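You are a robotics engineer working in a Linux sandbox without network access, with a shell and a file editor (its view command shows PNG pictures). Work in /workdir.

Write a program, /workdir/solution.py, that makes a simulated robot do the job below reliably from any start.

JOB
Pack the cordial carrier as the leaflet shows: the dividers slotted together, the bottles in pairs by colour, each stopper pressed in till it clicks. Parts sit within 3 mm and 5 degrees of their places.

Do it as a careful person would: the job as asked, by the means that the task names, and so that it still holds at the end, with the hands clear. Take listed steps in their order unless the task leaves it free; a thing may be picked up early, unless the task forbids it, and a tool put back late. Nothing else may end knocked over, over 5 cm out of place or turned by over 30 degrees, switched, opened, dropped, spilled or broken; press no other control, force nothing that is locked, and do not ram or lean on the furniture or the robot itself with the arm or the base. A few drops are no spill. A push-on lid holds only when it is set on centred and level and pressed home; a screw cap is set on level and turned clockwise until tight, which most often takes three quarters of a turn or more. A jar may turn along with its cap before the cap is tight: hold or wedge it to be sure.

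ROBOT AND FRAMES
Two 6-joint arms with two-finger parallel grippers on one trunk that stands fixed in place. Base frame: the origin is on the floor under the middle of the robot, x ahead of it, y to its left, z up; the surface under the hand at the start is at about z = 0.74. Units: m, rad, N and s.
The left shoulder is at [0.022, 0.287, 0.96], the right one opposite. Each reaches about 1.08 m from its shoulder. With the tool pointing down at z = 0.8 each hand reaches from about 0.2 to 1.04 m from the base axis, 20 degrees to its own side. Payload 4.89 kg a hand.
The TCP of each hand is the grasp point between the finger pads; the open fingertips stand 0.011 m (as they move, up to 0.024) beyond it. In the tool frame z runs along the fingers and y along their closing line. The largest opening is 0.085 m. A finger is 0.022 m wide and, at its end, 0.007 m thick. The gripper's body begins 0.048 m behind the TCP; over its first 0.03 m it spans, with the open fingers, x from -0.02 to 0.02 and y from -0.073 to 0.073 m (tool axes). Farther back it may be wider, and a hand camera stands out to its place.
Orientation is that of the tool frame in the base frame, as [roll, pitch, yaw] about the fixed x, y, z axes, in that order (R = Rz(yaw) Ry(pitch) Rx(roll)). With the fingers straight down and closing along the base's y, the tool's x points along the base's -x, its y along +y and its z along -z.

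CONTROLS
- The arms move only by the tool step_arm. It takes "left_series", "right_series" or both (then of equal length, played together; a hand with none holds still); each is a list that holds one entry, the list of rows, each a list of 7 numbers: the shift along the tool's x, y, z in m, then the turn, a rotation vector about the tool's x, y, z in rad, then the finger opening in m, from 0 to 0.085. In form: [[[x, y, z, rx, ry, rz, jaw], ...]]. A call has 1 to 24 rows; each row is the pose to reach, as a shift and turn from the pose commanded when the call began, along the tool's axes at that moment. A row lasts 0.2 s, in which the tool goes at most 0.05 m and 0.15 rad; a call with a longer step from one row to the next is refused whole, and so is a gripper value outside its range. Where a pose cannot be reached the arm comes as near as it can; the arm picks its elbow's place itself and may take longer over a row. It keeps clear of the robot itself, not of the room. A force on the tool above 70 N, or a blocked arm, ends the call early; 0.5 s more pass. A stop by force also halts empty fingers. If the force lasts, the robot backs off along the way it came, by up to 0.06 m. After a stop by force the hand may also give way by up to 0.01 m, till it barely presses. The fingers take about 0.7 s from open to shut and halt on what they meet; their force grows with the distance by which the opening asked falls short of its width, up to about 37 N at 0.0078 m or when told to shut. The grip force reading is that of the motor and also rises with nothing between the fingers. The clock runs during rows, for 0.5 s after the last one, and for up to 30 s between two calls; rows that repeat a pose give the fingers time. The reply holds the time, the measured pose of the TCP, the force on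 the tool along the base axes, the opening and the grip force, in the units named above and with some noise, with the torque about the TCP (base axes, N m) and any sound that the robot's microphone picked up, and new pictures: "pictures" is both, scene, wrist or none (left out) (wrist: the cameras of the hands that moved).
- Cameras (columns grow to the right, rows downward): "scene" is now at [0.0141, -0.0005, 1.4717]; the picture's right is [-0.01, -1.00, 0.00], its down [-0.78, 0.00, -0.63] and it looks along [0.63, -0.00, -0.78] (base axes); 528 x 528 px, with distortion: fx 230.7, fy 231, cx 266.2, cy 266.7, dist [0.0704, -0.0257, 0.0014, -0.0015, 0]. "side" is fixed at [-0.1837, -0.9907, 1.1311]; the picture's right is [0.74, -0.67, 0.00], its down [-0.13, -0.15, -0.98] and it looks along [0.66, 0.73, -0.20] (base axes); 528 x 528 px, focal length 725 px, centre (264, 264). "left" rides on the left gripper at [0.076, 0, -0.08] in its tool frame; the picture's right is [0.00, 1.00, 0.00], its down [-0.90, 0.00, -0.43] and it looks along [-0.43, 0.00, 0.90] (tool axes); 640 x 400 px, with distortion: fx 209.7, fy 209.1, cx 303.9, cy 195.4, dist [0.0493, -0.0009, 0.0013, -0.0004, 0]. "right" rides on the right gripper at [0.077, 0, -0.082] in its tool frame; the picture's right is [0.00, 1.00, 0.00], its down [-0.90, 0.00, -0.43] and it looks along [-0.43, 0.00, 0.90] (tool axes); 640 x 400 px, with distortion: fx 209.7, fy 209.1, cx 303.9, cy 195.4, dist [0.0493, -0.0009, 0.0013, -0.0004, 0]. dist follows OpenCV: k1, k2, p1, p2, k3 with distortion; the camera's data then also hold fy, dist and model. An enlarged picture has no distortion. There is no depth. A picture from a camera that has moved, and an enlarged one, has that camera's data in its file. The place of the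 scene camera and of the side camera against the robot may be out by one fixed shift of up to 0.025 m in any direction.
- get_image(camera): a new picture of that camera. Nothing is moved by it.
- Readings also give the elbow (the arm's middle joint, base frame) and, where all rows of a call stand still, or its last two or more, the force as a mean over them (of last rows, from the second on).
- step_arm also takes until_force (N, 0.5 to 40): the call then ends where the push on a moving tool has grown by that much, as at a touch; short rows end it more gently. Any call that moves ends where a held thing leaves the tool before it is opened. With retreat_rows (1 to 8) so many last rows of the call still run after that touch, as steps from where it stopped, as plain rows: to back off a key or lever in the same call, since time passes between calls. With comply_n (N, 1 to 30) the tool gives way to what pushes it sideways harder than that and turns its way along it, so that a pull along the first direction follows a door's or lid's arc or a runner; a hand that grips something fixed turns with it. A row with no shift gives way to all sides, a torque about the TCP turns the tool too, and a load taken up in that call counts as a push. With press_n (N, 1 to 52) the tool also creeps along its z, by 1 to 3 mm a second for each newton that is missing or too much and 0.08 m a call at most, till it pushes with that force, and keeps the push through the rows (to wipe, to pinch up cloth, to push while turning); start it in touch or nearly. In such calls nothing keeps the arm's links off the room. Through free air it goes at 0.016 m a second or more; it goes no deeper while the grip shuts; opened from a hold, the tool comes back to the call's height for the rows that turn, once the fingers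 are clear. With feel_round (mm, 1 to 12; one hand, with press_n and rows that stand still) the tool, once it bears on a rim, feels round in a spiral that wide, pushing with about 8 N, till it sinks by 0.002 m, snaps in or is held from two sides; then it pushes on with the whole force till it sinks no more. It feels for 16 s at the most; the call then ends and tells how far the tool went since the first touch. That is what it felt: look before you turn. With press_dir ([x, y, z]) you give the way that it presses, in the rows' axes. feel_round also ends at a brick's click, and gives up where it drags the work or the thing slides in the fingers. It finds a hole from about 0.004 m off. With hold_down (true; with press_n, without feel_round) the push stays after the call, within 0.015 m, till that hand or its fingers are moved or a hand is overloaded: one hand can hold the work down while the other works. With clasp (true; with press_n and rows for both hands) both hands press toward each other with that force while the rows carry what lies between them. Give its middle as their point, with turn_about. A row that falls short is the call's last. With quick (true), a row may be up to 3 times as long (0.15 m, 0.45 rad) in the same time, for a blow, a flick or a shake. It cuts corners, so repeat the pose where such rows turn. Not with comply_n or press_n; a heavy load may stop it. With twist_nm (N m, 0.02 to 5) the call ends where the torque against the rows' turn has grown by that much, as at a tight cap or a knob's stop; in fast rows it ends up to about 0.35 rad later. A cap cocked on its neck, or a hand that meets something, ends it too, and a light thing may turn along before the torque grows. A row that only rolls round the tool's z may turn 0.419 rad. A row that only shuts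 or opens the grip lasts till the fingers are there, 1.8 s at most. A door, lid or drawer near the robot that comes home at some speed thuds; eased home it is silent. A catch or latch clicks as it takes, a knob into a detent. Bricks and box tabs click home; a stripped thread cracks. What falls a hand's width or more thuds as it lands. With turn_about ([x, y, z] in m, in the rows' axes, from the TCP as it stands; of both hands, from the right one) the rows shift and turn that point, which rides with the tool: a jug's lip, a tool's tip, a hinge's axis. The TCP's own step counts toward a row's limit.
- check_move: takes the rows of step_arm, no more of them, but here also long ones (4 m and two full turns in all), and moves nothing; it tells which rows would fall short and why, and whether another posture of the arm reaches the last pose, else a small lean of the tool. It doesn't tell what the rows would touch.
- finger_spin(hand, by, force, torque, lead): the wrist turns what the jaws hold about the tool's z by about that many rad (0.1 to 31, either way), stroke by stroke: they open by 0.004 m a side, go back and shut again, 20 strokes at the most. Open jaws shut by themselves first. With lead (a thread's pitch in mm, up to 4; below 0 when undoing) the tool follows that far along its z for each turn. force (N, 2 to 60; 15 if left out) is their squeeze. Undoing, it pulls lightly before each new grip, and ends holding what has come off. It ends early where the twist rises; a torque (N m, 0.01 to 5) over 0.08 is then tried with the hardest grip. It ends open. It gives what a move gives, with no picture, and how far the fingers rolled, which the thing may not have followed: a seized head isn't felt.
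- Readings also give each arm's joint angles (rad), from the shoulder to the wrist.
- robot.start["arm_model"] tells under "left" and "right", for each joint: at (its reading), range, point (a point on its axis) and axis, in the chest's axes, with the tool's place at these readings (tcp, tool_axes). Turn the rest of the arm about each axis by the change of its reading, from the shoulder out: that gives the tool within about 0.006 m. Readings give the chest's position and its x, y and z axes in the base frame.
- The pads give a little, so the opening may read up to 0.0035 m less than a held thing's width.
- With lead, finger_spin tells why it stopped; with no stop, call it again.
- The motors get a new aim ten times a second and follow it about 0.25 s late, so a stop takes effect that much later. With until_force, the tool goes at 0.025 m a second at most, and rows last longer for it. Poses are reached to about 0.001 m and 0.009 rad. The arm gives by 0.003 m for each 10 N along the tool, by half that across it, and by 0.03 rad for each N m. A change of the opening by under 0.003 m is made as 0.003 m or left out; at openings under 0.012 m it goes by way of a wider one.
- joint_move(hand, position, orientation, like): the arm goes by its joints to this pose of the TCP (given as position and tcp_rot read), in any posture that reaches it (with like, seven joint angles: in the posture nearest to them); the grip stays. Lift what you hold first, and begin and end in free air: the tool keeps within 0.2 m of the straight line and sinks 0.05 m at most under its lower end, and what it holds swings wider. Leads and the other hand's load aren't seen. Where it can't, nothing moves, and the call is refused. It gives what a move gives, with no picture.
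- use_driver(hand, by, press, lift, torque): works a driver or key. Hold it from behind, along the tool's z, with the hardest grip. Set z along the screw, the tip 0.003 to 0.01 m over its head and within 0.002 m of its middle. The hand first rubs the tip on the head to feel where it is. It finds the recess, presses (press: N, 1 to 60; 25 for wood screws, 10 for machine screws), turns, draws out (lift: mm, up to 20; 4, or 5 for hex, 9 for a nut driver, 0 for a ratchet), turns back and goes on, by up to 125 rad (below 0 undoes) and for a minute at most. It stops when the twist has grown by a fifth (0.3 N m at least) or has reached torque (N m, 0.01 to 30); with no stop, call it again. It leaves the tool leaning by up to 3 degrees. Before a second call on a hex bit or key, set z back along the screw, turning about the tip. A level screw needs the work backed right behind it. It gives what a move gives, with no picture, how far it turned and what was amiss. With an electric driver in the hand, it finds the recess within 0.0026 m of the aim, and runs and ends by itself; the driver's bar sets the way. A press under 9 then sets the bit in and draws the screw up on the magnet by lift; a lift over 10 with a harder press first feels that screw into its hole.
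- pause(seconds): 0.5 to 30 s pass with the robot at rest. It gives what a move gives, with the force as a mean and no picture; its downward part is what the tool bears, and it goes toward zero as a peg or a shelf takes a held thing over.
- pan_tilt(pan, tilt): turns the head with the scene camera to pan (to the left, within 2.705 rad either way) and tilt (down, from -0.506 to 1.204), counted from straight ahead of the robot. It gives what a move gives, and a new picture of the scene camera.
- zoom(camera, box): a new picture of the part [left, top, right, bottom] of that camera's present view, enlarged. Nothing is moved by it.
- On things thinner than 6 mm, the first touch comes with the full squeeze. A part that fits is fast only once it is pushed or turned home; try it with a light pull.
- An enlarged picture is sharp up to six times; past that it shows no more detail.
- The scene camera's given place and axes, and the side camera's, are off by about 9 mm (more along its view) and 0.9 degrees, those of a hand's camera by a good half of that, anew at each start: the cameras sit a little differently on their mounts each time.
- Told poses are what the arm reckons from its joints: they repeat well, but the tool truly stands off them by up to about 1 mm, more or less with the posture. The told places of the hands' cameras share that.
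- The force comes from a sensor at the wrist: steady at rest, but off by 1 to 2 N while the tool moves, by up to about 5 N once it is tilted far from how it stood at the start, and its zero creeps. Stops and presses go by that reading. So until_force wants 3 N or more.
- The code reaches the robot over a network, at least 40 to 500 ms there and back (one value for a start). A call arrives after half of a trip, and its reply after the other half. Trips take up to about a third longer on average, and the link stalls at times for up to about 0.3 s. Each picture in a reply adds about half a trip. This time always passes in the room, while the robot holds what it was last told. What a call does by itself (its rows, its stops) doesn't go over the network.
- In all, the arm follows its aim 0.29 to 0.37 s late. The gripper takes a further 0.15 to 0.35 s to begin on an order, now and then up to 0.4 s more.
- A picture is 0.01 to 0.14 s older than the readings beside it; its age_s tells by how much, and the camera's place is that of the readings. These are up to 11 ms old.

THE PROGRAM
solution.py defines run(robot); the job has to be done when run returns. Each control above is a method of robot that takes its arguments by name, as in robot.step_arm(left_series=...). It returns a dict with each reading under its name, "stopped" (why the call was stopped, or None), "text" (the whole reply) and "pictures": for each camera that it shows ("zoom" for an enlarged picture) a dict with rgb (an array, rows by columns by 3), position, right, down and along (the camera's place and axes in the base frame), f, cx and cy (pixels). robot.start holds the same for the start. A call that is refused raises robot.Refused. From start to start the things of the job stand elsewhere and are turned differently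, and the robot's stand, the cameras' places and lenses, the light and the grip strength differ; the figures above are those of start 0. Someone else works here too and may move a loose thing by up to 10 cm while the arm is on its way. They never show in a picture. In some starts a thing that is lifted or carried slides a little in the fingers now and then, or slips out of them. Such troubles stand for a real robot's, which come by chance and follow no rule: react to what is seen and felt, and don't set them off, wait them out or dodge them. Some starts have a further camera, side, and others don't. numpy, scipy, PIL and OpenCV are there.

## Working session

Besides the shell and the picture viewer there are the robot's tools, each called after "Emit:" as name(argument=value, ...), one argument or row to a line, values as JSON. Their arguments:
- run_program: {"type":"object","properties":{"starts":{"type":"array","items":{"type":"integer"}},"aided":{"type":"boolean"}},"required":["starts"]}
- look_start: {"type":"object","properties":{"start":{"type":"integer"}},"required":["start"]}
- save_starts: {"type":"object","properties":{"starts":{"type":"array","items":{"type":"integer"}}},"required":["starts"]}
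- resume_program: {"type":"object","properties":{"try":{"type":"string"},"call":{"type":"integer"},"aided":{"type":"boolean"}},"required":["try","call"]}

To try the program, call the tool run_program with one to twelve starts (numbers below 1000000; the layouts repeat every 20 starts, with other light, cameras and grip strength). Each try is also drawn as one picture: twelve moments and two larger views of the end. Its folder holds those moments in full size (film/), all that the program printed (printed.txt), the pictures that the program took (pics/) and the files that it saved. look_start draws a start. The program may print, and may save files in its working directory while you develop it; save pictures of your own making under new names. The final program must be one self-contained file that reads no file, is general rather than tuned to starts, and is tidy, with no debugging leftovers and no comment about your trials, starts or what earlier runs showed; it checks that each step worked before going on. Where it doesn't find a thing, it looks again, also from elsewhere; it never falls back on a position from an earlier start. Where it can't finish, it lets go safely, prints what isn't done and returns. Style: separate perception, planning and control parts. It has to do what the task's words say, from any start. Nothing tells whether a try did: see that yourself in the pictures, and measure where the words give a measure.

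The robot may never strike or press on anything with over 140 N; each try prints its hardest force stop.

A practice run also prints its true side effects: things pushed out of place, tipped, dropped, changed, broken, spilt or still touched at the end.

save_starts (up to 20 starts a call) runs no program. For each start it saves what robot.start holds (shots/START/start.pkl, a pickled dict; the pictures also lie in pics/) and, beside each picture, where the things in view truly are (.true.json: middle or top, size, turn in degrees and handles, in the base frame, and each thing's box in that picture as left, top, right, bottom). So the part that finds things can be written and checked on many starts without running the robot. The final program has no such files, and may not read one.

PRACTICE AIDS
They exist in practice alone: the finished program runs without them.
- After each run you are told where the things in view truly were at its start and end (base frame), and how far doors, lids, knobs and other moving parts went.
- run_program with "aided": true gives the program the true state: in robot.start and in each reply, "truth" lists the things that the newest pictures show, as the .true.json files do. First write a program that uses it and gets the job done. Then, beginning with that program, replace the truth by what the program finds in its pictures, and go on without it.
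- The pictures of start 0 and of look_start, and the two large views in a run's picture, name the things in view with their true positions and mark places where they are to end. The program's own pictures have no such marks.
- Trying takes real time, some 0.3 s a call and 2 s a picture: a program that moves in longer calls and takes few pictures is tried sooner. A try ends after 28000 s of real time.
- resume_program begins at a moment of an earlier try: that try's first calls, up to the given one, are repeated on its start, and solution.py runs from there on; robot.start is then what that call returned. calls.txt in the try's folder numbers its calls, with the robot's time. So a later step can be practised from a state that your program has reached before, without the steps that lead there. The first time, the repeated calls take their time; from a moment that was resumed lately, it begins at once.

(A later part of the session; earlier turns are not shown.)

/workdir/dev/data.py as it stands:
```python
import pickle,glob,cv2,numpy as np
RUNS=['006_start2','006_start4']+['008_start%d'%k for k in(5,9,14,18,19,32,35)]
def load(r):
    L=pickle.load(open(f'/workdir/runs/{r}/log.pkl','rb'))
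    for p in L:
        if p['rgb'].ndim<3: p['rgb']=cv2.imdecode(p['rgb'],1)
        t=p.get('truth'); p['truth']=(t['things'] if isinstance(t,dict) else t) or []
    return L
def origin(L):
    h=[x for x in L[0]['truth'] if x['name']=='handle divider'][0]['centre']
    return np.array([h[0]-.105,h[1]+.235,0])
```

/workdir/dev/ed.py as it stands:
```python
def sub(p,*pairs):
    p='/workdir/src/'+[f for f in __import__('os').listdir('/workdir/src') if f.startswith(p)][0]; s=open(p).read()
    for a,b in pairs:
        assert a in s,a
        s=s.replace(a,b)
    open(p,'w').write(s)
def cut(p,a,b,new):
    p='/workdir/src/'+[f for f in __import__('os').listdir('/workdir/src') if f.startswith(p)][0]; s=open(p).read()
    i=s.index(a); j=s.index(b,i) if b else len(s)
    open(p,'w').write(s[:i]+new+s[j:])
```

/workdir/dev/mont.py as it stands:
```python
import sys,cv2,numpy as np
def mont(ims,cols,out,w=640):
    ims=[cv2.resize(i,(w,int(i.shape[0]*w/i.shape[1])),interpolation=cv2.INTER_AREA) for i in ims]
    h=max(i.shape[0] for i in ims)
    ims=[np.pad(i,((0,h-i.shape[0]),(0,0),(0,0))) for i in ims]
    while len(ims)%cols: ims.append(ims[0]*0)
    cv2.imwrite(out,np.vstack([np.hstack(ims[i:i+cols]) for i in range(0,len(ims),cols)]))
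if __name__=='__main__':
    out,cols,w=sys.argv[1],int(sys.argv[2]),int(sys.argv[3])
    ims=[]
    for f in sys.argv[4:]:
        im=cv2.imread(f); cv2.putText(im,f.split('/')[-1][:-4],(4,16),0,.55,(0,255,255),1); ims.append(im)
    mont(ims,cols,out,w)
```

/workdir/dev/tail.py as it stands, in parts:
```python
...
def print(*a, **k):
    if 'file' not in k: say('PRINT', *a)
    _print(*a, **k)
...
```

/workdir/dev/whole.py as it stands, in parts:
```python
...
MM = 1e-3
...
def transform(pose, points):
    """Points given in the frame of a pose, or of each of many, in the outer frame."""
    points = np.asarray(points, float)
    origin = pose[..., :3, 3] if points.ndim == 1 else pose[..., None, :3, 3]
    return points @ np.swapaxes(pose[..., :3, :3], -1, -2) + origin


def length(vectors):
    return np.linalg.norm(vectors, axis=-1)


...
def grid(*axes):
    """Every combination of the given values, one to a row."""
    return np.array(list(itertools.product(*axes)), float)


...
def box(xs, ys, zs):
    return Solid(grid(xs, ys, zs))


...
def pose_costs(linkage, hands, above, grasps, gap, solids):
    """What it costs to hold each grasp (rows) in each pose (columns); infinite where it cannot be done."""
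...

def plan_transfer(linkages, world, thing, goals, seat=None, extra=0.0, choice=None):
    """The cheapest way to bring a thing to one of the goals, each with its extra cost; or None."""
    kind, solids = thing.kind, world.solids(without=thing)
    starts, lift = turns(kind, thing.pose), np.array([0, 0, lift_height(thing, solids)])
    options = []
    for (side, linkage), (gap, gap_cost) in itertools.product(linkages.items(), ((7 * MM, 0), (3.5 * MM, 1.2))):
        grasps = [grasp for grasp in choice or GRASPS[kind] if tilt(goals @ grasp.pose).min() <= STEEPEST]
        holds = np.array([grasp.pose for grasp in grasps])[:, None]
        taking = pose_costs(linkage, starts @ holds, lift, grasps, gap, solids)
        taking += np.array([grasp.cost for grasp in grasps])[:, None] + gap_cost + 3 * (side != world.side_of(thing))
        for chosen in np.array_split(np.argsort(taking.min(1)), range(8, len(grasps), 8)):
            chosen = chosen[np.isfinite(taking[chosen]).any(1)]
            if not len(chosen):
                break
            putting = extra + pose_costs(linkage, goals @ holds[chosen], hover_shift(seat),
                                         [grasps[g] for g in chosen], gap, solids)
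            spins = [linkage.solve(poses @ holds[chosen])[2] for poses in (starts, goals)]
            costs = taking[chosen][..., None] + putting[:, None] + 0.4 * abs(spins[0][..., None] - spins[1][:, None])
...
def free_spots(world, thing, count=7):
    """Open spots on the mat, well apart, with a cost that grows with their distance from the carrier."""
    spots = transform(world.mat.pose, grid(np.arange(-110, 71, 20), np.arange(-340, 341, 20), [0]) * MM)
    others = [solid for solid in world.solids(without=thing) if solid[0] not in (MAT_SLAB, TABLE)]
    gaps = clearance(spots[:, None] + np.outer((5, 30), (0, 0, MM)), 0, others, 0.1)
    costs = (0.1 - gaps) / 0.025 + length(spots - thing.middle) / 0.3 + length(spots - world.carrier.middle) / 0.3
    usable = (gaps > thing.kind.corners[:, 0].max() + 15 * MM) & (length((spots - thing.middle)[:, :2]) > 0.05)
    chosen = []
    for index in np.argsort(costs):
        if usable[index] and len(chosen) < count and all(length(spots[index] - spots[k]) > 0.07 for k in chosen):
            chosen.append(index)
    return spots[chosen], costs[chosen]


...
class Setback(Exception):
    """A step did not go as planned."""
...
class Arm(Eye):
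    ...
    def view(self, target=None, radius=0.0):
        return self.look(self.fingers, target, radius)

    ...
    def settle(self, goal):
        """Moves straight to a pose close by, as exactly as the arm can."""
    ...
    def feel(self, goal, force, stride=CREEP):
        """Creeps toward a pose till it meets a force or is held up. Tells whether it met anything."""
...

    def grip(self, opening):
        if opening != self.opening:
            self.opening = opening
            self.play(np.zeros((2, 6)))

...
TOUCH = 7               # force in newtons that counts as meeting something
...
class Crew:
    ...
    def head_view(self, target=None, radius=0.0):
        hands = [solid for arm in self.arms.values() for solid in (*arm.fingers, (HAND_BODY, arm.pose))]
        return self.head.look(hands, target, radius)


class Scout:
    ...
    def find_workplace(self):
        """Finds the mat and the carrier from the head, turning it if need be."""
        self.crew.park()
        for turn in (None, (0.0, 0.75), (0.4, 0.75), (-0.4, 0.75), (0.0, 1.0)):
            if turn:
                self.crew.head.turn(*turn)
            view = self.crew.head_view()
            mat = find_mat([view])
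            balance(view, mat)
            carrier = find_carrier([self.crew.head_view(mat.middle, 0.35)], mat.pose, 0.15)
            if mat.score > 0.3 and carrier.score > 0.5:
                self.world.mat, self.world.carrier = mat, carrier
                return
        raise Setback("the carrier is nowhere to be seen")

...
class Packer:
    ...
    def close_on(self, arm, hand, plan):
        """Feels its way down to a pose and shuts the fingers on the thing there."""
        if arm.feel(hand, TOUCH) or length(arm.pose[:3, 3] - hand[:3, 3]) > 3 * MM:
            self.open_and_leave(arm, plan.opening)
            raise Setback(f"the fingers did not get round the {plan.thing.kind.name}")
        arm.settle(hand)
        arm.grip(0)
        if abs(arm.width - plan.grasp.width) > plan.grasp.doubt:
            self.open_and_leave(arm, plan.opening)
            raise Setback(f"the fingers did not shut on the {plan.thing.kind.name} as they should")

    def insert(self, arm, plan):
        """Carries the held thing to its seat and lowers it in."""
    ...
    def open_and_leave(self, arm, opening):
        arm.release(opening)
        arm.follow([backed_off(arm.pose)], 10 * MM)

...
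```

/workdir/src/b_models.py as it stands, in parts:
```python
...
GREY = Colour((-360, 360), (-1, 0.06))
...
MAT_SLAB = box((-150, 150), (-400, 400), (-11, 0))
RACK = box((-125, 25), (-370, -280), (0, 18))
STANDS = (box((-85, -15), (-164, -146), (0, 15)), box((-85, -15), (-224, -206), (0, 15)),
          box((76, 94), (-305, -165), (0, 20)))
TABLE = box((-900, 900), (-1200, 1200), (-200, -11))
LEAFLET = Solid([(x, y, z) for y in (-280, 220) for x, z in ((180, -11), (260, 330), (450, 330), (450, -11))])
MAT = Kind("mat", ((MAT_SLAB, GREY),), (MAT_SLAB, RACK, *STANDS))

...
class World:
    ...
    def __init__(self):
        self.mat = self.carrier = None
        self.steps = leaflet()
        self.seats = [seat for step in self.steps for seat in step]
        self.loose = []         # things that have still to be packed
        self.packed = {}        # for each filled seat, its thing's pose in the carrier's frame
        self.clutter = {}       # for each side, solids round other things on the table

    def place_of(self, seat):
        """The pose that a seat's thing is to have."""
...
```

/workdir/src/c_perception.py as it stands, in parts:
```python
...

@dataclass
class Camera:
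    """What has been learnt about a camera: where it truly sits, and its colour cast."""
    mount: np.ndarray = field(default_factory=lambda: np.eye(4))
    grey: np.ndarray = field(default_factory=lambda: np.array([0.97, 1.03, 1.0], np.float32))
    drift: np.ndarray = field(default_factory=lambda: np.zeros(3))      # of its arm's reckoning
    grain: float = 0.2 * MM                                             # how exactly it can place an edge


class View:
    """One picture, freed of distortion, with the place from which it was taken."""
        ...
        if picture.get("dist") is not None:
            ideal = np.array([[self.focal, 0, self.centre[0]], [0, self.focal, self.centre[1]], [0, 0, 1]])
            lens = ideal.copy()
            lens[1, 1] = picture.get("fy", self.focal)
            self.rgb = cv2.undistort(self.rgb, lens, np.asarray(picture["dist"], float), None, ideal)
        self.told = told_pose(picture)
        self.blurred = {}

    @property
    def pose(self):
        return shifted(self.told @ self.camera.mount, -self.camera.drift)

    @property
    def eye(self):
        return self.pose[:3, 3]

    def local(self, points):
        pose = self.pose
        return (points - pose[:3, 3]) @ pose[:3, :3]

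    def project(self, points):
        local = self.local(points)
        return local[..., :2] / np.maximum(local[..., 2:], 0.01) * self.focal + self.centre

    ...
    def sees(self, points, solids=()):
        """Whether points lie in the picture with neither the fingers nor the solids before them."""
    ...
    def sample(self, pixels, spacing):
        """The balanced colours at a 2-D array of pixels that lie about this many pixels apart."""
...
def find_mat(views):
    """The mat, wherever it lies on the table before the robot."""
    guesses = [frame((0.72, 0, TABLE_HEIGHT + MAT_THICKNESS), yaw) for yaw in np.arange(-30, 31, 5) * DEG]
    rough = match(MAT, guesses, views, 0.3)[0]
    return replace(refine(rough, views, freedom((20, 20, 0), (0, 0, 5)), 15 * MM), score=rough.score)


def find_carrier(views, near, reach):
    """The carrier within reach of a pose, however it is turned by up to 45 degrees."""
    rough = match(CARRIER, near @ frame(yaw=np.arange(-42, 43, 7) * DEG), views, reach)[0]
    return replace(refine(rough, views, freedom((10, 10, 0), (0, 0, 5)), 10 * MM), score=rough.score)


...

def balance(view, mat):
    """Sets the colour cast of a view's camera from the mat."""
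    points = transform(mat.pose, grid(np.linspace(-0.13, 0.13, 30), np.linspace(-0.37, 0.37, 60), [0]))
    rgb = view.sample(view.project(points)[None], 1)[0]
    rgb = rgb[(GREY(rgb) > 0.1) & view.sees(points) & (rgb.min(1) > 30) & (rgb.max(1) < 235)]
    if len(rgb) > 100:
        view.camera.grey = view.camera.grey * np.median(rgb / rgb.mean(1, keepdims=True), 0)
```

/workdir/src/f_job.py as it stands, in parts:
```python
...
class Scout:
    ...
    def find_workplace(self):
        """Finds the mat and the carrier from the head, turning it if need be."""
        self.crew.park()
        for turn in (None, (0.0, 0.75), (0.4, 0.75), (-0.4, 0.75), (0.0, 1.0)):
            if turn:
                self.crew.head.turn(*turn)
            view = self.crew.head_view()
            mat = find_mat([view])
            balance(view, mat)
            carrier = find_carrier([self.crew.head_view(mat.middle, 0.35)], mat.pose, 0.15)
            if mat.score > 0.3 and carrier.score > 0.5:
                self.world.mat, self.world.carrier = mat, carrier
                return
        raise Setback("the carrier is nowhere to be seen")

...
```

```bash
cd /workdir && python - <<'P'
import sys; sys.path.insert(0,'dev')
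from ed import sub,cut
sub('b',('''RACK = box(''','''MAT_BULK = box((-153, 153), (-403, 403), (-11, 0))      # allows for its edges being placed less exactly
RACK = box('''),
('(MAT_SLAB, RACK, *STANDS))','(MAT_BULK, RACK, *STANDS))'),
('''        self.clutter = {}       # for each side, solids round other things on the table
''','''        self.clutter = {}       # for each side, solids round other things on the table
        self.snags = []         # poses of the hand that the fingers were kept from reaching
'''))
sub('d',('not in (MAT_SLAB, TABLE)','not in (MAT_BULK, TABLE)'),
('''def plan_transfer(''','''def snag_costs(hands, snags):
    """What it costs to take poses like those in which the fingers have been blocked."""
    return sum(5 * np.exp(-2 * (((hands - snag) * (1, 1, 1, 20)) ** 2).sum((-1, -2))) for snag in snags)


def plan_transfer('''),
('''        taking = pose_costs(linkage, starts @ holds, lift, grasps, gap, solids)
''','''        hands = starts @ holds
        taking = pose_costs(linkage, hands, lift, grasps, gap, solids) + snag_costs(hands, world.snags)
'''))
sub('e',('''    @property
    def held(self):''','''    @property
    def force(self):
        return np.array(self.link.readings[f"{self.name}_contact_force"])

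    @property
    def held(self):'''),
('''    def grip(self, opening):''','''    def reach(self, goal, force):
        """Feels its way to a pose. Tells whether the hand got there and bears on nothing."""
        at_rest = self.force
        if self.feel(goal, force) or length(self.pose[:3, 3] - goal[:3, 3]) > 3 * MM:
            return False
        self.settle(goal)
        return length(self.force - at_rest) < 0.7 * force

    def grip(self, opening):'''))
sub('f',('''        if arm.feel(hand, TOUCH) or length(arm.pose[:3, 3] - hand[:3, 3]) > 3 * MM:
            self.open_and_leave(arm, plan.opening)
            raise Setback(f"the fingers did not get round the {plan.thing.kind.name}")
        arm.settle(hand)
''','''        if not arm.reach(hand, TOUCH):
            self.world.snags.append(hand)
            self.open_and_leave(arm, plan.opening)
            raise Setback(f"the fingers did not get round the {plan.thing.kind.name}")
'''),
('''            view = self.crew.head_view()
            mat = find_mat([view])
            balance(view, mat)
''','''            mat = find_mat_and_cast(self.crew.head_view())
'''))
sub('c',('''@dataclass
class Camera:''','''CASTS = np.array([(0.97, 1.03, 1), (0.82, 1.03, 1.15), (1.12, 1.03, 0.85), (1.02, 0.93, 1.05), (0.92, 1.13, 0.95)],
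                 np.float32)    # how grey may look: nearly true, blue, yellow, pink or green


@dataclass
class Camera:'''),
('field(default_factory=lambda: np.array([0.97, 1.03, 1.0], np.float32))','field(default_factory=CASTS[0].copy)'))
s=open('src/c_perception.py').read()
s=s[:s.index('def balance(')]+'''def balance(view, mat):
    """Sets the colour cast of a view's camera from the tint that is commonest where the mat lies."""
    points = transform(mat.pose, grid(np.linspace(-0.13, 0.13, 20), np.linspace(-0.37, 0.37, 50), [0]))
    rgb = view.sample(view.project(points)[None], 1)[0]
    rgb = rgb[view.sees(points) & (rgb.min(1) > 20) & (rgb.max(1) < 235)]
    if len(rgb) > 60:
        tints = rgb / rgb.mean(1, keepdims=True)
        alike = length(tints[:, None] - tints) < 0.1
        view.camera.grey = view.camera.grey * np.median(tints[alike[alike.sum(1).argmax()]], 0)


def find_mat_and_cast(view):
    """The mat, in the view of a camera whose colour cast is not known yet and is learnt from it."""
    def mat_under(cast):
        view.camera.grey = cast
        return find_mat([view])

    balance(view, max(map(mat_under, CASTS), key=lambda mat: mat.score))
    return find_mat([view])
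'''
open('src/c_perception.py','w').write(s)
P
cd dev && cat > cast3.py <<'P'
from lib import *
import pickle
D=pickle.load(open('cast.pkl','rb')); k=int(sys.argv[1]); rng=np.random.default_rng(k)
def unpack(p,g): return {**p,'rgb':(cv2.imdecode(p['rgb'],1)*g).clip(0,255).astype(np.uint8)}
def old(view,mat):
    points = transform(mat.pose, grid(np.linspace(-0.13, 0.13, 30), np.linspace(-0.37, 0.37, 60), [0]))
    rgb = view.sample(view.project(points)[None], 1)[0]
    rgb = rgb[(GREY(rgb) > 0.1) & view.sees(points) & (rgb.min(1) > 30) & (rgb.max(1) < 235)]
    return view.camera.grey * np.median(rgb / rgb.mean(1, keepdims=True), 0)
S=[];E=[];G=[];H=[]; t0=time.time()
for d in D[k::2]:
    gs=[]
    for g in (np.ones(3),np.exp(rng.normal(size=3)*.12)):
        v=View(unpack(d['pics']['scene'],g),Camera()); m=find_mat_and_cast(v); e=length((m.pose[:2,3]-d['o'][:2])*1000); S.append(m.score); E.append(e); gs.append(v.camera.grey/g/np.mean(v.camera.grey/g))
        if e>40 or m.score<.4: print(d['s'],g,m.score,e)
        if (g==1).all():
            m0=m
    G.append(abs(gs[0]-gs[1]).max())
    for cam in('right','left'):
        if cam in d['pics']:
            v=View(unpack(d['pics'][cam],1),Camera()); o=old(v,m0); balance(v,m0); H.append(abs(o-v.camera.grey).max())
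print('score',np.percentile(S,[0,10,50]),'err',np.percentile(E,[50,90,100]),'grey diff',np.percentile(G,[50,100])*100,'hand old/new',np.percentile(H,[50,90,100])*100,(time.time()-t0)/len(S))
P
python -c "import lib"; (OMP_NUM_THREADS=1 timeout 560 python cast3.py 0 & OMP_NUM_THREADS=1 timeout 560 python cast3.py 1; wait)
```

```text
2 [1. 1. 1.] 0.5489894 41.98876201079562
2 [1.   1.05 1.06] 0.5478135 41.99485371816643
16 [1. 1. 1.] 0.500828 41.3678189566134
16 [1.11 1.03 0.99] 0.5023471 41.384849006494974
14 [0.97 1.14 0.76] 0.72288513 318.25167713033323
score [0.46 0.51 0.55] err [ 19.83  38.21 318.25] grey diff [ 0.13 33.99] hand old/new [0.08 0.15 0.25] 0.939457883705964
114 [1. 1. 1.] 0.7420653 305.23484384375473
114 [0.86 0.93 1.  ] 0.74550605 305.24150645559905
69 [1. 1. 1.] 0.4843804 49.40486980273402
69 [1.11 1.01 0.91] 0.48001662 49.03188741063665
65 [0.9  0.95 1.03] 0.6835045 325.5600334193873
59 [0.92 0.98 1.1 ] 0.70459276 322.53796478118255
25 [0.85 0.92 1.12] 0.6238183 302.5662135441035
7 [0.86 1.08 1.07] 0.3343274 443.35095880315373
17 [1. 1. 1.] 0.56269056 49.306134464852434
17 [0.97 1.21 0.95] 0.56134933 49.30100372132584
15 [0.92 1.03 1.13] 0.712002 341.27713648460457
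score [0.33 0.49 0.56] err [ 24.21  49.36 443.35] grey diff [ 0.1  34.07] hand old/new [0.08 0.17 0.41] 0.9392681466905695
```

```bash
cd /workdir && python - <<'P'
import sys; sys.path.insert(0,'dev')
from ed import sub,cut
s=open('src/c_perception.py').read()
s=s[:s.index('def find_mat_and_cast(')]+'''def find_mat_and_cast(view, guess):
    """The mat, in the view of a camera whose colour cast is only guessed and is learnt from it."""
    view.camera.grey = guess
    balance(view, find_mat([view]))
    return find_mat([view])
'''
open('src/c_perception.py','w').write(s)
cut('f','''            mat = find_mat_and_cast(self.crew.head_view())''','''        raise Setback("the carrier is nowhere''','''            view = self.crew.head_view()
            for cast in CASTS:
                mat = find_mat_and_cast(view, cast)
                carrier = find_carrier([self.crew.head_view(mat.middle, 0.35)], mat.pose, 0.15)
                if mat.score > 0.3 and carrier.score > 0.5:
                    self.world.mat, self.world.carrier = mat, carrier
                    return
''')
P
sed -n '/def find_workplace/,/nowhere/p' src/f_job.py
cd dev && cat > cast3.py <<'P'
from lib import *
import pickle
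D=pickle.load(open('cast.pkl','rb')); k=int(sys.argv[1]); rng=np.random.default_rng(k)
def unpack(p,g): return {**p,'rgb':(cv2.imdecode(p['rgb'],1)*g).clip(0,255).astype(np.uint8)}
N=Counter(); C=[]; W=[]
for d in D[k::2]:
    for g in (np.ones(3),*np.exp(rng.normal(size=(3,3))*.13)):
        v=View(unpack(d['pics']['scene'],g),Camera())
        for i,c in enumerate(CASTS):
            m=find_mat_and_cast(v,c); e=length((m.pose[:2,3]-d['o'][:2])*1000); car=find_carrier([v],m.pose,.15)
            if e<60 and m.score>.3: C.append(car.score); break
            W.append(car.score)
        else: i='none'; print(d['s'],g)
        N[i]+=1
print(N,'right',np.percentile(C,[0,10,50]),'wrong max',max(W))
P
python -c "import lib"; (OMP_NUM_THREADS=1 timeout 560 python cast3.py 0 & OMP_NUM_THREADS=1 timeout 560 python cast3.py 1; wait)
```

```text
    def find_workplace(self):
        """Finds the mat and the carrier from the head, turning it if need be."""
        self.crew.park()
        for turn in (None, (0.0, 0.75), (0.4, 0.75), (-0.4, 0.75), (0.0, 1.0)):
            if turn:
                self.crew.head.turn(*turn)
            view = self.crew.head_view()
            for cast in CASTS:
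                mat = find_mat_and_cast(view, cast)
                carrier = find_carrier([self.crew.head_view(mat.middle, 0.35)], mat.pose, 0.15)
                if mat.score > 0.3 and carrier.score > 0.5:
                    self.world.mat, self.world.carrier = mat, carrier
                    return
        raise Setback("the carrier is nowhere to be seen")
Counter({0: 136, 2: 8, 1: 2, 3: 2}) right [0.62 0.71 0.88] wrong max 0.8554163
Counter({0: 126, 1: 15, 3: 6, 2: 5}) right [0.61 0.71 0.86] wrong max 0.87334156
```

```bash
cd /workdir && wc -l src/*.py && cat dev/cast3.py && grep -n "CASTS" -n src/*.py
```

```text
  143 src/a_geometry.py
  256 src/b_models.py
  464 src/c_perception.py
  402 src/d_planning.py
  192 src/e_control.py
  431 src/f_job.py
 1888 total
from lib import *
import pickle
D=pickle.load(open('cast.pkl','rb')); k=int(sys.argv[1]); rng=np.random.default_rng(k)
def unpack(p,g): return {**p,'rgb':(cv2.imdecode(p['rgb'],1)*g).clip(0,255).astype(np.uint8)}
N=Counter(); C=[]; W=[]
for d in D[k::2]:
    for g in (np.ones(3),*np.exp(rng.normal(size=(3,3))*.13)):
        v=View(unpack(d['pics']['scene'],g),Camera())
        for i,c in enumerate(CASTS):
            m=find_mat_and_cast(v,c); e=length((m.pose[:2,3]-d['o'][:2])*1000); car=find_carrier([v],m.pose,.15)
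            if e<60 and m.score>.3: C.append(car.score); break
            W.append(car.score)
        else: i='none'; print(d['s'],g)
        N[i]+=1
print(N,'right',np.percentile(C,[0,10,50]),'wrong max',max(W))
src/c_perception.py:4:CASTS = np.array([(0.97, 1.03, 1), (0.82, 1.03, 1.15), (1.12, 1.03, 0.85), (1.02, 0.93, 1.05), (0.92, 1.13, 0.95)],
src/c_perception.py:12:    grey: np.ndarray = field(default_factory=CASTS[0].copy)
src/f_job.py:76:            for cast in CASTS:
```

```bash
cd /workdir && cat src/c_perception.py
```

```text
# ---------------------------------------------------------------- perception

CASTS = np.array([(0.97, 1.03, 1), (0.82, 1.03, 1.15), (1.12, 1.03, 0.85), (1.02, 0.93, 1.05), (0.92, 1.13, 0.95)],
                 np.float32)    # how grey may look: nearly true, blue, yellow, pink or green


@dataclass
class Camera:
    """What has been learnt about a camera: where it truly sits, and its colour cast."""
    mount: np.ndarray = field(default_factory=lambda: np.eye(4))
    grey: np.ndarray = field(default_factory=CASTS[0].copy)
    drift: np.ndarray = field(default_factory=lambda: np.zeros(3))      # of its arm's reckoning
    grain: float = 0.2 * MM                                             # how exactly it can place an edge


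class View:
    """One picture, freed of distortion, with the place from which it was taken."""

    def __init__(self, picture, camera, fingers=()):
        self.camera, self.fingers = camera, list(fingers)
        self.focal = picture["f"]
        self.centre = np.array([picture["cx"], picture["cy"]]) - 0.5
        self.rgb = np.ascontiguousarray(picture["rgb"], np.uint8)
        if picture.get("dist") is not None:
            ideal = np.array([[self.focal, 0, self.centre[0]], [0, self.focal, self.centre[1]], [0, 0, 1]])
            lens = ideal.copy()
            lens[1, 1] = picture.get("fy", self.focal)
            self.rgb = cv2.undistort(self.rgb, lens, np.asarray(picture["dist"], float), None, ideal)
        self.told = told_pose(picture)
        self.blurred = {}

    @property
    def pose(self):
        return shifted(self.told @ self.camera.mount, -self.camera.drift)

    @property
    def eye(self):
        return self.pose[:3, 3]

    def local(self, points):
        pose = self.pose
        return (points - pose[:3, 3]) @ pose[:3, :3]

    def project(self, points):
        local = self.local(points)
        return local[..., :2] / np.maximum(local[..., 2:], 0.01) * self.focal + self.centre

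    def pixel(self, point):
        """The size of a pixel at a point."""
        return max(self.local(point)[2], 0.01) / self.focal

    def sees(self, points, solids=()):
        """Whether points lie in the picture with neither the fingers nor the solids before them."""
        pixels = self.project(points)
        seen = ((pixels > 2) & (pixels < np.array(self.rgb.shape[1::-1]) - 3)).all(-1)
        for solid, pose in [*self.fingers, *solids]:
            back = inverse(pose)
            seen &= ~solid.blocks(transform(back, self.eye), transform(back, points))
        return seen

    def sample(self, pixels, spacing):
        """The balanced colours at a 2-D array of pixels that lie about this many pixels apart."""
        blur = max(1, round(0.6 * spacing))
        if blur not in self.blurred:
            self.blurred[blur] = cv2.GaussianBlur(self.rgb.astype(np.float32), (0, 0), blur)
        colours = cv2.remap(self.blurred[blur], pixels.astype(np.float32), None, cv2.INTER_LINEAR,
                            borderMode=cv2.BORDER_REPLICATE)
        return colours / self.camera.grey


def told_pose(picture):
    """The pose of the camera as a picture's data give it."""
    left, _, right = np.linalg.svd(np.array([picture["right"], picture["down"], picture["along"]]).T)
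    pose = frame(picture["position"])
    pose[:3, :3] = left @ right
    return pose


class Chart:
    """A level patch of the room on which views are laid out as if seen from above."""

    def __init__(self, centre, reach, cell):
        self.centre, self.cell = np.asarray(centre, float), cell
        self.half = np.ceil(np.broadcast_to(reach, 2) / cell).astype(int)
        self.shape = tuple(2 * self.half[::-1] + 1)
        x, y = np.meshgrid(*(np.arange(-n, n + 1) * cell for n in self.half))
        self.points = self.centre + np.dstack([x, y, np.zeros_like(x)])

    def colours(self, view):
        return view.sample(view.project(self.points), self.cell / view.pixel(self.centre))

    def seen(self, view):
        """One where the view shows the patch, zero outside it and behind the fingers."""
        shown = np.zeros(view.rgb.shape[:2], np.float32)
        shown[2:-2, 2:-2] = 1
        for solid, pose in view.fingers:
            outline = cv2.convexHull(view.project(transform(pose, solid.corners)).astype(np.int32))
            cv2.fillConvexPoly(shown, outline, 0)
        return cv2.remap(shown, view.project(self.points).astype(np.float32), None, cv2.INTER_NEAREST)

    def draw(self, view, solids):
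        """Numbers each cell by the solid that covers it in the view, from one; zero for none."""
        eye = view.eye
        labels = np.zeros(self.shape, np.uint8)
        depths = [length(transform(pose, solid.middle) - eye) for solid, pose in solids]
        for index in np.argsort(depths)[::-1]:
            solid, pose = solids[index]
            rays = transform(pose, solid.corners) - eye
            cast = eye + rays * (self.centre[2] - eye[2]) / np.minimum(rays[:, 2:], -0.01)
            cells = ((cast - self.centre)[:, :2] / self.cell + self.half) * 16
            cv2.fillConvexPoly(labels, cv2.convexHull(cells.astype(np.int32)), int(index) + 1, shift=4)
        return labels


def match(kind, poses, views, reach):
    """Slides each pose sideways, by up to reach, to where the colours suit it best.

    Returns things scored by how much of their outline is filled with their
    colour, less how much of that colour lies around it.
    """
    centre = np.mean([transform(pose, kind.middle) for pose in poses], 0)
    cell = np.clip(kind.radius / 30, 1 * MM, 6 * MM)
    slide = int(np.ceil(reach / cell))
    stencil = Chart(centre, 1.6 * kind.radius + 6 * cell, cell)
    chart = Chart(centre, (stencil.half + slide - 0.5) * cell, cell)
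    rim = cv2.getStructuringElement(cv2.MORPH_ELLIPSE, (9, 9))
    sums = np.zeros((len(poses), 4, 2 * slide + 1, 2 * slide + 1), np.float32)
    for view in views:
        rgb, seen = chart.colours(view), chart.seen(view)
        evidence = [(colour(rgb) * seen).astype(np.float32) for _, colour in kind.looks]
        for index, pose in enumerate(poses):
            labels = stencil.draw(view, [(solid, pose) for solid, _ in kind.looks])
            inside = (labels > 0).astype(np.float32)
            around = cv2.dilate(inside, rim) - inside
            for number, shows in enumerate(evidence, 1):
                sums[index, 0] += cv2.matchTemplate(shows, (labels == number).astype(np.float32), cv2.TM_CCORR)
            sums[index, 1] += cv2.matchTemplate(0.8 * seen + 0.2, inside, cv2.TM_CCORR)
            sums[index, 2] += cv2.matchTemplate(evidence[0], around, cv2.TM_CCORR)
            sums[index, 3] += cv2.matchTemplate(seen, around, cv2.TM_CCORR)
    scores = sums[:, 0] / (sums[:, 1] + 1) - sums[:, 2] / (sums[:, 3] + 1)
    found = []
    for pose, score in zip(poses, scores):
        row, column = np.unravel_index(score.argmax(), score.shape)
        found.append(Thing(kind, shifted(pose, np.array([column - slide, row - slide, 0]) * cell), score.max()))
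    return sorted(found, key=lambda thing: -thing.score)


def outline(view, solid, pose):
    """Points spread along a solid's outline in a view, and the outward direction at each."""
    corners = transform(pose, solid.corners)
    pixels = view.project(corners)
    order = cv2.convexHull(pixels.astype(np.float32), returnPoints=False).ravel()
    after = np.roll(order, -1)
    sides = pixels[after] - pixels[order]
    ends = np.cumsum(length(sides))
    count = int(np.clip(ends[-1] / 5, 24, 120))
    along = (np.arange(count) + 0.5) / count * ends[-1]
    side = np.searchsorted(ends, along)
    share = 1 - (ends[side] - along) / length(sides[side])
    points = corners[order[side]] + share[:, None] * (corners[after[side]] - corners[order[side]])
    return points, unit(sides[side][:, ::-1] * (1, -1))


@dataclass
class Edges:
    """Outline points of a model, with the edges that a picture shows across each of them."""
    points: np.ndarray      # in the base frame
    normals: np.ndarray     # change of a point's offset as it moves, in the base frame
    by_mount: np.ndarray    # change of its offset as the camera shifts and turns on its mount
    grain: np.ndarray       # how exactly an offset can be read
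    offsets: np.ndarray     # how far out each edge lies
    strengths: np.ndarray   # how clear each edge is, with the model's colour inside it
    weights: np.ndarray     # the same, lessened where that colour goes on outside

    def support(self, moved, slack=0.0):
        """The share of the points that lie on an edge once they have moved out by so much."""
        misses = (self.offsets - np.reshape(moved, (-1, 1))) / np.maximum(1.5 * self.grain, slack)[:, None]
        hits = np.minimum(1.5 * self.strengths, 1) * np.exp(-0.5 * misses ** 2)
        return hits.max(1).sum() / (len(hits) + 5)


def find_edges(view, solid, colour, pose, reach, hiding):
    points, outward = outline(view, solid, pose)
    seen = view.sees(points, hiding)
    if not seen.any():
        return None
    points, outward = points[seen], outward[seen]
    local = view.local(points)
    pixel = local[:, 2] / view.focal
    step = max(1.0, reach / np.median(pixel) / 14)
    across = np.arange(-18, 19) * step
    rays = view.project(points)[:, None] + across[:, None] * outward[:, None]
    beside = 1.5 * step * outward[:, None, ::-1] * (1, -1)
    rgb = sum(view.sample(rays + k * beside, step) for k in (-1, 0, 1)) / 3
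    shows = colour(rgb)
    change = length(np.gradient(np.sqrt(rgb + 10), axis=1))
    before, here, behind = change[:, 3:-5], change[:, 4:-4], change[:, 5:-3]
    peaks = here >= maximum_filter1d(change, 5, axis=1)[:, 4:-4]
    exact = np.clip((behind - before) / np.maximum(2 * (2 * here - before - behind), 1e-6), -0.5, 0.5)
    strengths = peaks * here ** 2 / (here ** 2 + 0.2 ** 2) * np.maximum(shows[:, 2:-6], shows[:, :-8])
    weights = strengths * (1 - 0.8 * np.minimum(shows[:, 6:-2], shows[:, 8:]))
    normals = np.c_[outward, -(outward * local[:, :2]).sum(1) / local[:, 2]]
    return Edges(points, normals @ view.pose[:3, :3].T, -np.c_[normals, np.cross(local, normals)],
                 np.maximum(0.8 * pixel, view.camera.grain), (across[4:-4] + exact * step) * pixel[:, None],
                 strengths, weights)


def gather_edges(kind, pose, views, reach, hiding):
    found = []
    looks = [*kind.looks, *((face, ANY) for face in kind.faces)]
    if kind.glass:
        looks = [(solid, ANY) for solid in (*kind.glass, *(solid for solid, _ in looks))]
    for view, (solid, colour) in itertools.product(views, looks):
        own = [(other, pose) for other, _ in kind.looks if other is not solid]
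        found.append(find_edges(view, solid, colour, pose, reach, own + list(hiding)))
    found = [vars(edges).values() for edges in found if edges]
    return Edges(*map(np.concatenate, zip(*found))) if found else None


def freedom(shift, turn):
    """How far a pose may be off: millimetres along, and degrees about, each of three axes."""
    return np.r_[np.broadcast_to(shift, 3) * MM, np.broadcast_to(turn, 3) * DEG]


FIXED = freedom(0, 0)


def refine(thing, views, free, reach, hiding=(), axes=np.eye(3), mount_free=FIXED):
    """Fits a thing's outline to the edges that lie within reach of it in the views.

    free is the freedom of its pose along the given axes. With mount_free the
    camera that took the views is moved on its mount as well. The score of the
    result is the share of its outline that has an edge on it.
    """
    kind, camera = thing.kind, views[0].camera
    pivot, mount, pose = thing.middle, camera.mount, thing.pose
    scale, state = np.r_[free, mount_free], np.zeros(12)
    for reach in np.geomspace(reach, min(reach, 1.2 * MM), 2 + int(reach > 2.5 * MM) + int(reach > 6 * MM)):
        edges = gather_edges(kind, pose, views, reach, hiding)
        if edges is None:
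            return Thing(kind, pose, 0.0)
        levers = np.cross(edges.points - transform(pose, kind.middle), edges.normals)
        slopes = np.c_[edges.normals @ axes, levers @ axes, edges.by_mount] * scale
        step = np.zeros(12)
        for width in np.geomspace(reach / 2, reach / 6, 8):
            width = np.maximum(width, edges.grain)[:, None]
            nearness = np.exp(-0.5 * ((edges.offsets - (slopes @ step)[:, None]) / width) ** 2)
            share = edges.weights * nearness
            share /= (share.sum(1, keepdims=True) + 0.15) * np.minimum(width, 3 * edges.grain[:, None]) ** 2 * 6
            step = np.linalg.solve(slopes.T @ (slopes * share.sum(1)[:, None]) + np.eye(12),
                                   slopes.T @ (share * edges.offsets).sum(1) - state)
        state += step
        shift, turn, mount_shift, mount_turn = (state * scale).reshape(4, 3)
        pose = twist(pivot + axes @ shift, axes @ turn) @ shifted(thing.pose, -pivot)
        camera.mount = mount @ twist(mount_shift, mount_turn)
    return Thing(kind, pose, edges.support(slopes @ step))


def best_fit(guesses, views, free, hiding=(), axes=np.eye(3)):
    """Refines the likeliest of many guesses, each scored by its odds beforehand, and keeps the best."""
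    def promise(guess):
        edges = gather_edges(guess.kind, guess.pose, views, 2 * MM, hiding)
        return edges.support(0.0, 0.7 * MM) * guess.score if edges else 0.0

    fits = [(refine(guess, views, free, 2 * MM, hiding, axes), guess.score)
            for guess in sorted(guesses, key=promise)[-5:]]
    return max(fits, key=lambda fit: fit[0].score * fit[1])[0]


def find_in_hand(thing, hand, former, views, hiding=()):
    """Where a held thing is, allowing for its having slid down or turned since the hand had a former pose."""
    up, formerly_up = np.array([0, 0, 1.0]), hand[:3, :3] @ former[2, :3]
    ups = unit(np.linspace(up, formerly_up, 1 + round(3 * length(up - formerly_up))))
    guesses = []
    for up, sunk, turned in itertools.product(ups, (4, 2, 1, 0, -1, *range(-2, -34, -2)),
                                              (0, 2, -2, 5, -5, 8, -8, 12, -12, 16, -16)):
        odds = 1 - 0.25 * abs(sunk) * MM / thing.kind.radius - 0.01 * abs(turned)
        if odds > 0.6 and (abs(turned) < 3 or sunk % 4 == 0):
            pose = shifted(hand @ frame(pitch=turned * DEG) @ inverse(hand) @ thing.pose, sunk * MM * up)
            guesses.append(Thing(thing.kind, pose, odds))
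    return best_fit(guesses, views, freedom((0.7, 0.7, 1.5), (0.5, 1.5, 0.7)), hiding, hand[:3, :3])


def steadied(before, after):
    """A board's new pose between the fingers, less what they rule out and what is too small to trust."""
    pinched = frame((0, 0, -15 * MM))
    move = inverse(pinched) @ after @ inverse(before) @ pinched
    (aside, _, along), pitch = move[:3, 3], angles(move)[1]
    trusted = frame((aside * (abs(aside) > 3 * MM), 0, along), pitch=pitch * (abs(pitch) > 1.5 * DEG))
    return pinched @ trusted @ inverse(pinched) @ before


def find_again(thing, views, hiding=()):
    """Where a resting thing is now, if it is still within a few millimetres of where it was."""
    steps = np.arange(-3, 4) * 1.5 * MM
    guesses = [Thing(thing.kind, shifted(thing.pose, by), 1 - 5 * length(by))
               for by in grid(steps, steps, [0]) if length(by) < 5 * MM]
    lying = abs(np.sin(tilt(thing.pose))) > 0.1
    return best_fit(guesses, views, freedom((2, 2, 0.4), (lying, lying, 2)), hiding)


def patches(colour, views, chart, size, known):
    """How well the views agree, at each place on a chart, on a patch of a colour of about this size."""
    shown, seen = np.zeros(chart.shape), np.full(chart.shape, 0.01)
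    for view in views:
        visible = chart.seen(view)
        shown += colour(chart.colours(view)) * visible * (chart.draw(view, known) == 0)
        seen += visible
    inner, outer = (cv2.GaussianBlur(shown / seen, (0, 0), blur / chart.cell) for blur in (size / 4, size))
    return inner - outer


def spots(kind, views, world, centre, reach):
    """Places around a centre, likeliest first, where a thing of this kind may be."""
    size, top = np.clip(kind.radius * 0.7, 0.025, 0.07), world.mat.pose[2, 3] + min(kind.middle[2], 0.04)
    known = [solid for thing in world.things() for solid in thing.solids]
    charts = [Chart((*centre[:2], top - lower * MM), reach, 3 * MM) for lower in (0, 12, 24)]
    contrast = np.max([patches(kind.looks[0][1], views, chart, size, known) for chart in charts], 0)
    peaks = (contrast == maximum_filter(contrast, 2 * int(size / 2 / charts[0].cell) + 1)) & (contrast > 0.12)
    return charts[0].points[peaks][np.argsort(-contrast[peaks])]


def resting_poses(kind, spot, levels):
    """The ways in which a thing may rest on each level with its middle over a spot."""
    poses = []
    for level, rest in itertools.product(levels, kind.rests):
        if kind.round:
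            headings = (0,) if rest % 180 == 0 else range(0, 360, 20 if kind.radius < 0.03 else 10)
        else:
            headings = range(0, 180, 6)
        for heading in headings:
            pose = frame(yaw=heading * DEG, pitch=rest * DEG)
            offset = spot - transform(pose, kind.middle)
            offset[2] = level - transform(pose, kind.corners)[:, 2].min()
            poses.append(shifted(pose, offset))
    return poses


def come_to_rest(thing, views, hiding=()):
    """Fits a thing once more, bolt upright if it is nearly so, else with its y axis level."""
    lean = tilt(thing.pose)
    if 9 * DEG < lean < 171 * DEG:
        return replace(thing, pose=levelled(thing.pose))
    upright = frame(yaw=angles(thing.pose)[0], pitch=np.pi * (lean > np.pi / 2))
    guess = Thing(thing.kind, shifted(upright, thing.middle - transform(upright, thing.kind.middle)))
    return refine(guess, views, freedom((2, 2, 1.5), (0, 0, 2)), 2 * MM, hiding)


def recognise(kind, spot, levels, views, reach, hiding=()):
    """The thing of this kind near a spot that the views bear out best, scored by colour and outline."""
    views = [view for view in views if view.sees(spot[None])[0]]
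    best = Thing(kind, frame(spot), 0.0)
    if not views or not len(levels):
        return best
    guesses = match(kind, resting_poses(kind, spot, levels), views, reach)
    rivals = []
    for guess in guesses:
        same_rest = [rival for rival in rivals if abs(tilt(rival.pose) - tilt(guess.pose)) < DEG]
        twins = [rival for rival in same_rest if guess.pose[:3, 2] @ rival.pose[:3, 2] > np.cos(50 * DEG)
                 and abs(guess.pose[2, 3] - rival.pose[2, 3]) < MM]
        if guess.score > max(0.25, guesses[0].score - 0.3) and len(same_rest) < 4 and not twins:
            rivals.append(guess)
    for guess in rivals:
        thing = refine(guess, views, freedom((5, 5, 2), (4, 4, 10)), 5 * MM, hiding)
        thing = come_to_rest(thing, views, hiding)
        if not kind.round:
            thing = find_again(thing, views, hiding)
        thing.score *= max(0.0, fill(thing, views))
        best = max(best, thing, key=lambda thing: thing.score)
    return best


def fill(thing, views):
    """How well a thing's colour fills its outline and stops there."""
    return match(thing.kind, [thing.pose], views, 0)[0].score


def search(kind, views, world, centre, reach):
    """Things of a kind that the views suggest around a place, likeliest first."""
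    found = []
    for spot in spots(kind, views, world, centre, reach)[:24]:
        levels = world.levels(spot)
        if kind is SHORT:
            levels = levels[levels == world.mat.pose[2, 3]]
        found.append(recognise(kind, spot, levels, views, 0.7 * kind.radius))
    return distinct([thing for thing in found if thing.score > 0.7 * kind.clear and world.bears(thing)], world.things())


def distinct(things, known):
    """The things, likeliest first, without those that would stand inside a likelier or a known one."""
    kept = []
    for thing in sorted(things, key=lambda thing: -thing.score):
        gaps = [solid.distance(transform(inverse(pose), thing.middle))
                for other in [*known, *kept] for solid, pose in other.solids]
        if thing.score > 0 and min(gaps) > 6 * MM:
            kept.append(thing)
    return kept


def find_clutter(views, world, centre, reach):
    """Low mounds round whatever else shows in bright colours on the table."""
    level = world.mat.pose[2, 3] - MAT_THICKNESS
    chart = Chart((*centre[:2], level + 10 * MM), reach, 4 * MM)
    known = [solid for thing in world.things() for solid in thing.solids]
    votes = np.zeros(chart.shape)
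    for view in views:
        rgb = chart.colours(view)
        vivid = (VIVID(rgb) + RED(rgb) + PURPLE(rgb)) * (chart.draw(view, known) == 0)
        votes += (vivid - 0.5) * chart.seen(view)
    count, labels = cv2.connectedComponents(cv2.erode((votes > 0).astype(np.uint8), np.ones((5, 5))))
    mounds = []
    for label in range(1, count):
        points = chart.points[labels == label, :2]
        if len(points) > 150:
            rim = points[ConvexHull(points, qhull_options="QJ").vertices]
            rings = [np.c_[rim + shrink * (points.mean(0) - rim), np.full(len(rim), level + height)]
                     for shrink, height in ((0, 0), (0, 15 * MM), (0.4, 65 * MM))]
            mounds.append(Solid(np.vstack(rings) / MM))
    return mounds


def find_mat(views):
    """The mat, wherever it lies on the table before the robot."""
    guesses = [frame((0.72, 0, TABLE_HEIGHT + MAT_THICKNESS), yaw) for yaw in np.arange(-30, 31, 5) * DEG]
    rough = match(MAT, guesses, views, 0.3)[0]
    return replace(refine(rough, views, freedom((20, 20, 0), (0, 0, 5)), 15 * MM), score=rough.score)


def find_carrier(views, near, reach):
    """The carrier within reach of a pose, however it is turned by up to 45 degrees."""
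    rough = match(CARRIER, near @ frame(yaw=np.arange(-42, 43, 7) * DEG), views, reach)[0]
    return replace(refine(rough, views, freedom((10, 10, 0), (0, 0, 5)), 10 * MM), score=rough.score)


def seat_camera(carrier, views, hand, width, close_up):
    """Fits a hand's camera to its mount: its place by the finger pads, its aim by the carrier."""
    free = freedom((10, 10, 2), (0, 0, 2))
    for reach in (15 * MM, 3 * MM):
        carrier = refine(carrier, views, free, reach, mount_free=freedom(6, 1))
    pads, backs = finger_pads(width)
    for _ in range(4):
        refine(Thing(pads, hand), [close_up], FIXED, 3 * MM, [(back, hand) for back in backs],
               mount_free=freedom(3, 0))
        carrier = refine(carrier, views, free, 2 * MM, mount_free=freedom(0, 0.5))
    return carrier


def balance(view, mat):
    """Sets the colour cast of a view's camera from the tint that is commonest where the mat lies."""
    points = transform(mat.pose, grid(np.linspace(-0.13, 0.13, 20), np.linspace(-0.37, 0.37, 50), [0]))
    rgb = view.sample(view.project(points)[None], 1)[0]
    rgb = rgb[view.sees(points) & (rgb.min(1) > 20) & (rgb.max(1) < 235)]
    if len(rgb) > 60:
        tints = rgb / rgb.mean(1, keepdims=True)
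        alike = length(tints[:, None] - tints) < 0.1
        view.camera.grey = view.camera.grey * np.median(tints[alike[alike.sum(1).argmax()]], 0)


def find_mat_and_cast(view, guess):
    """The mat, in the view of a camera whose colour cast is only guessed and is learnt from it."""
    view.camera.grey = guess
    balance(view, find_mat([view]))
    return find_mat([view])
```

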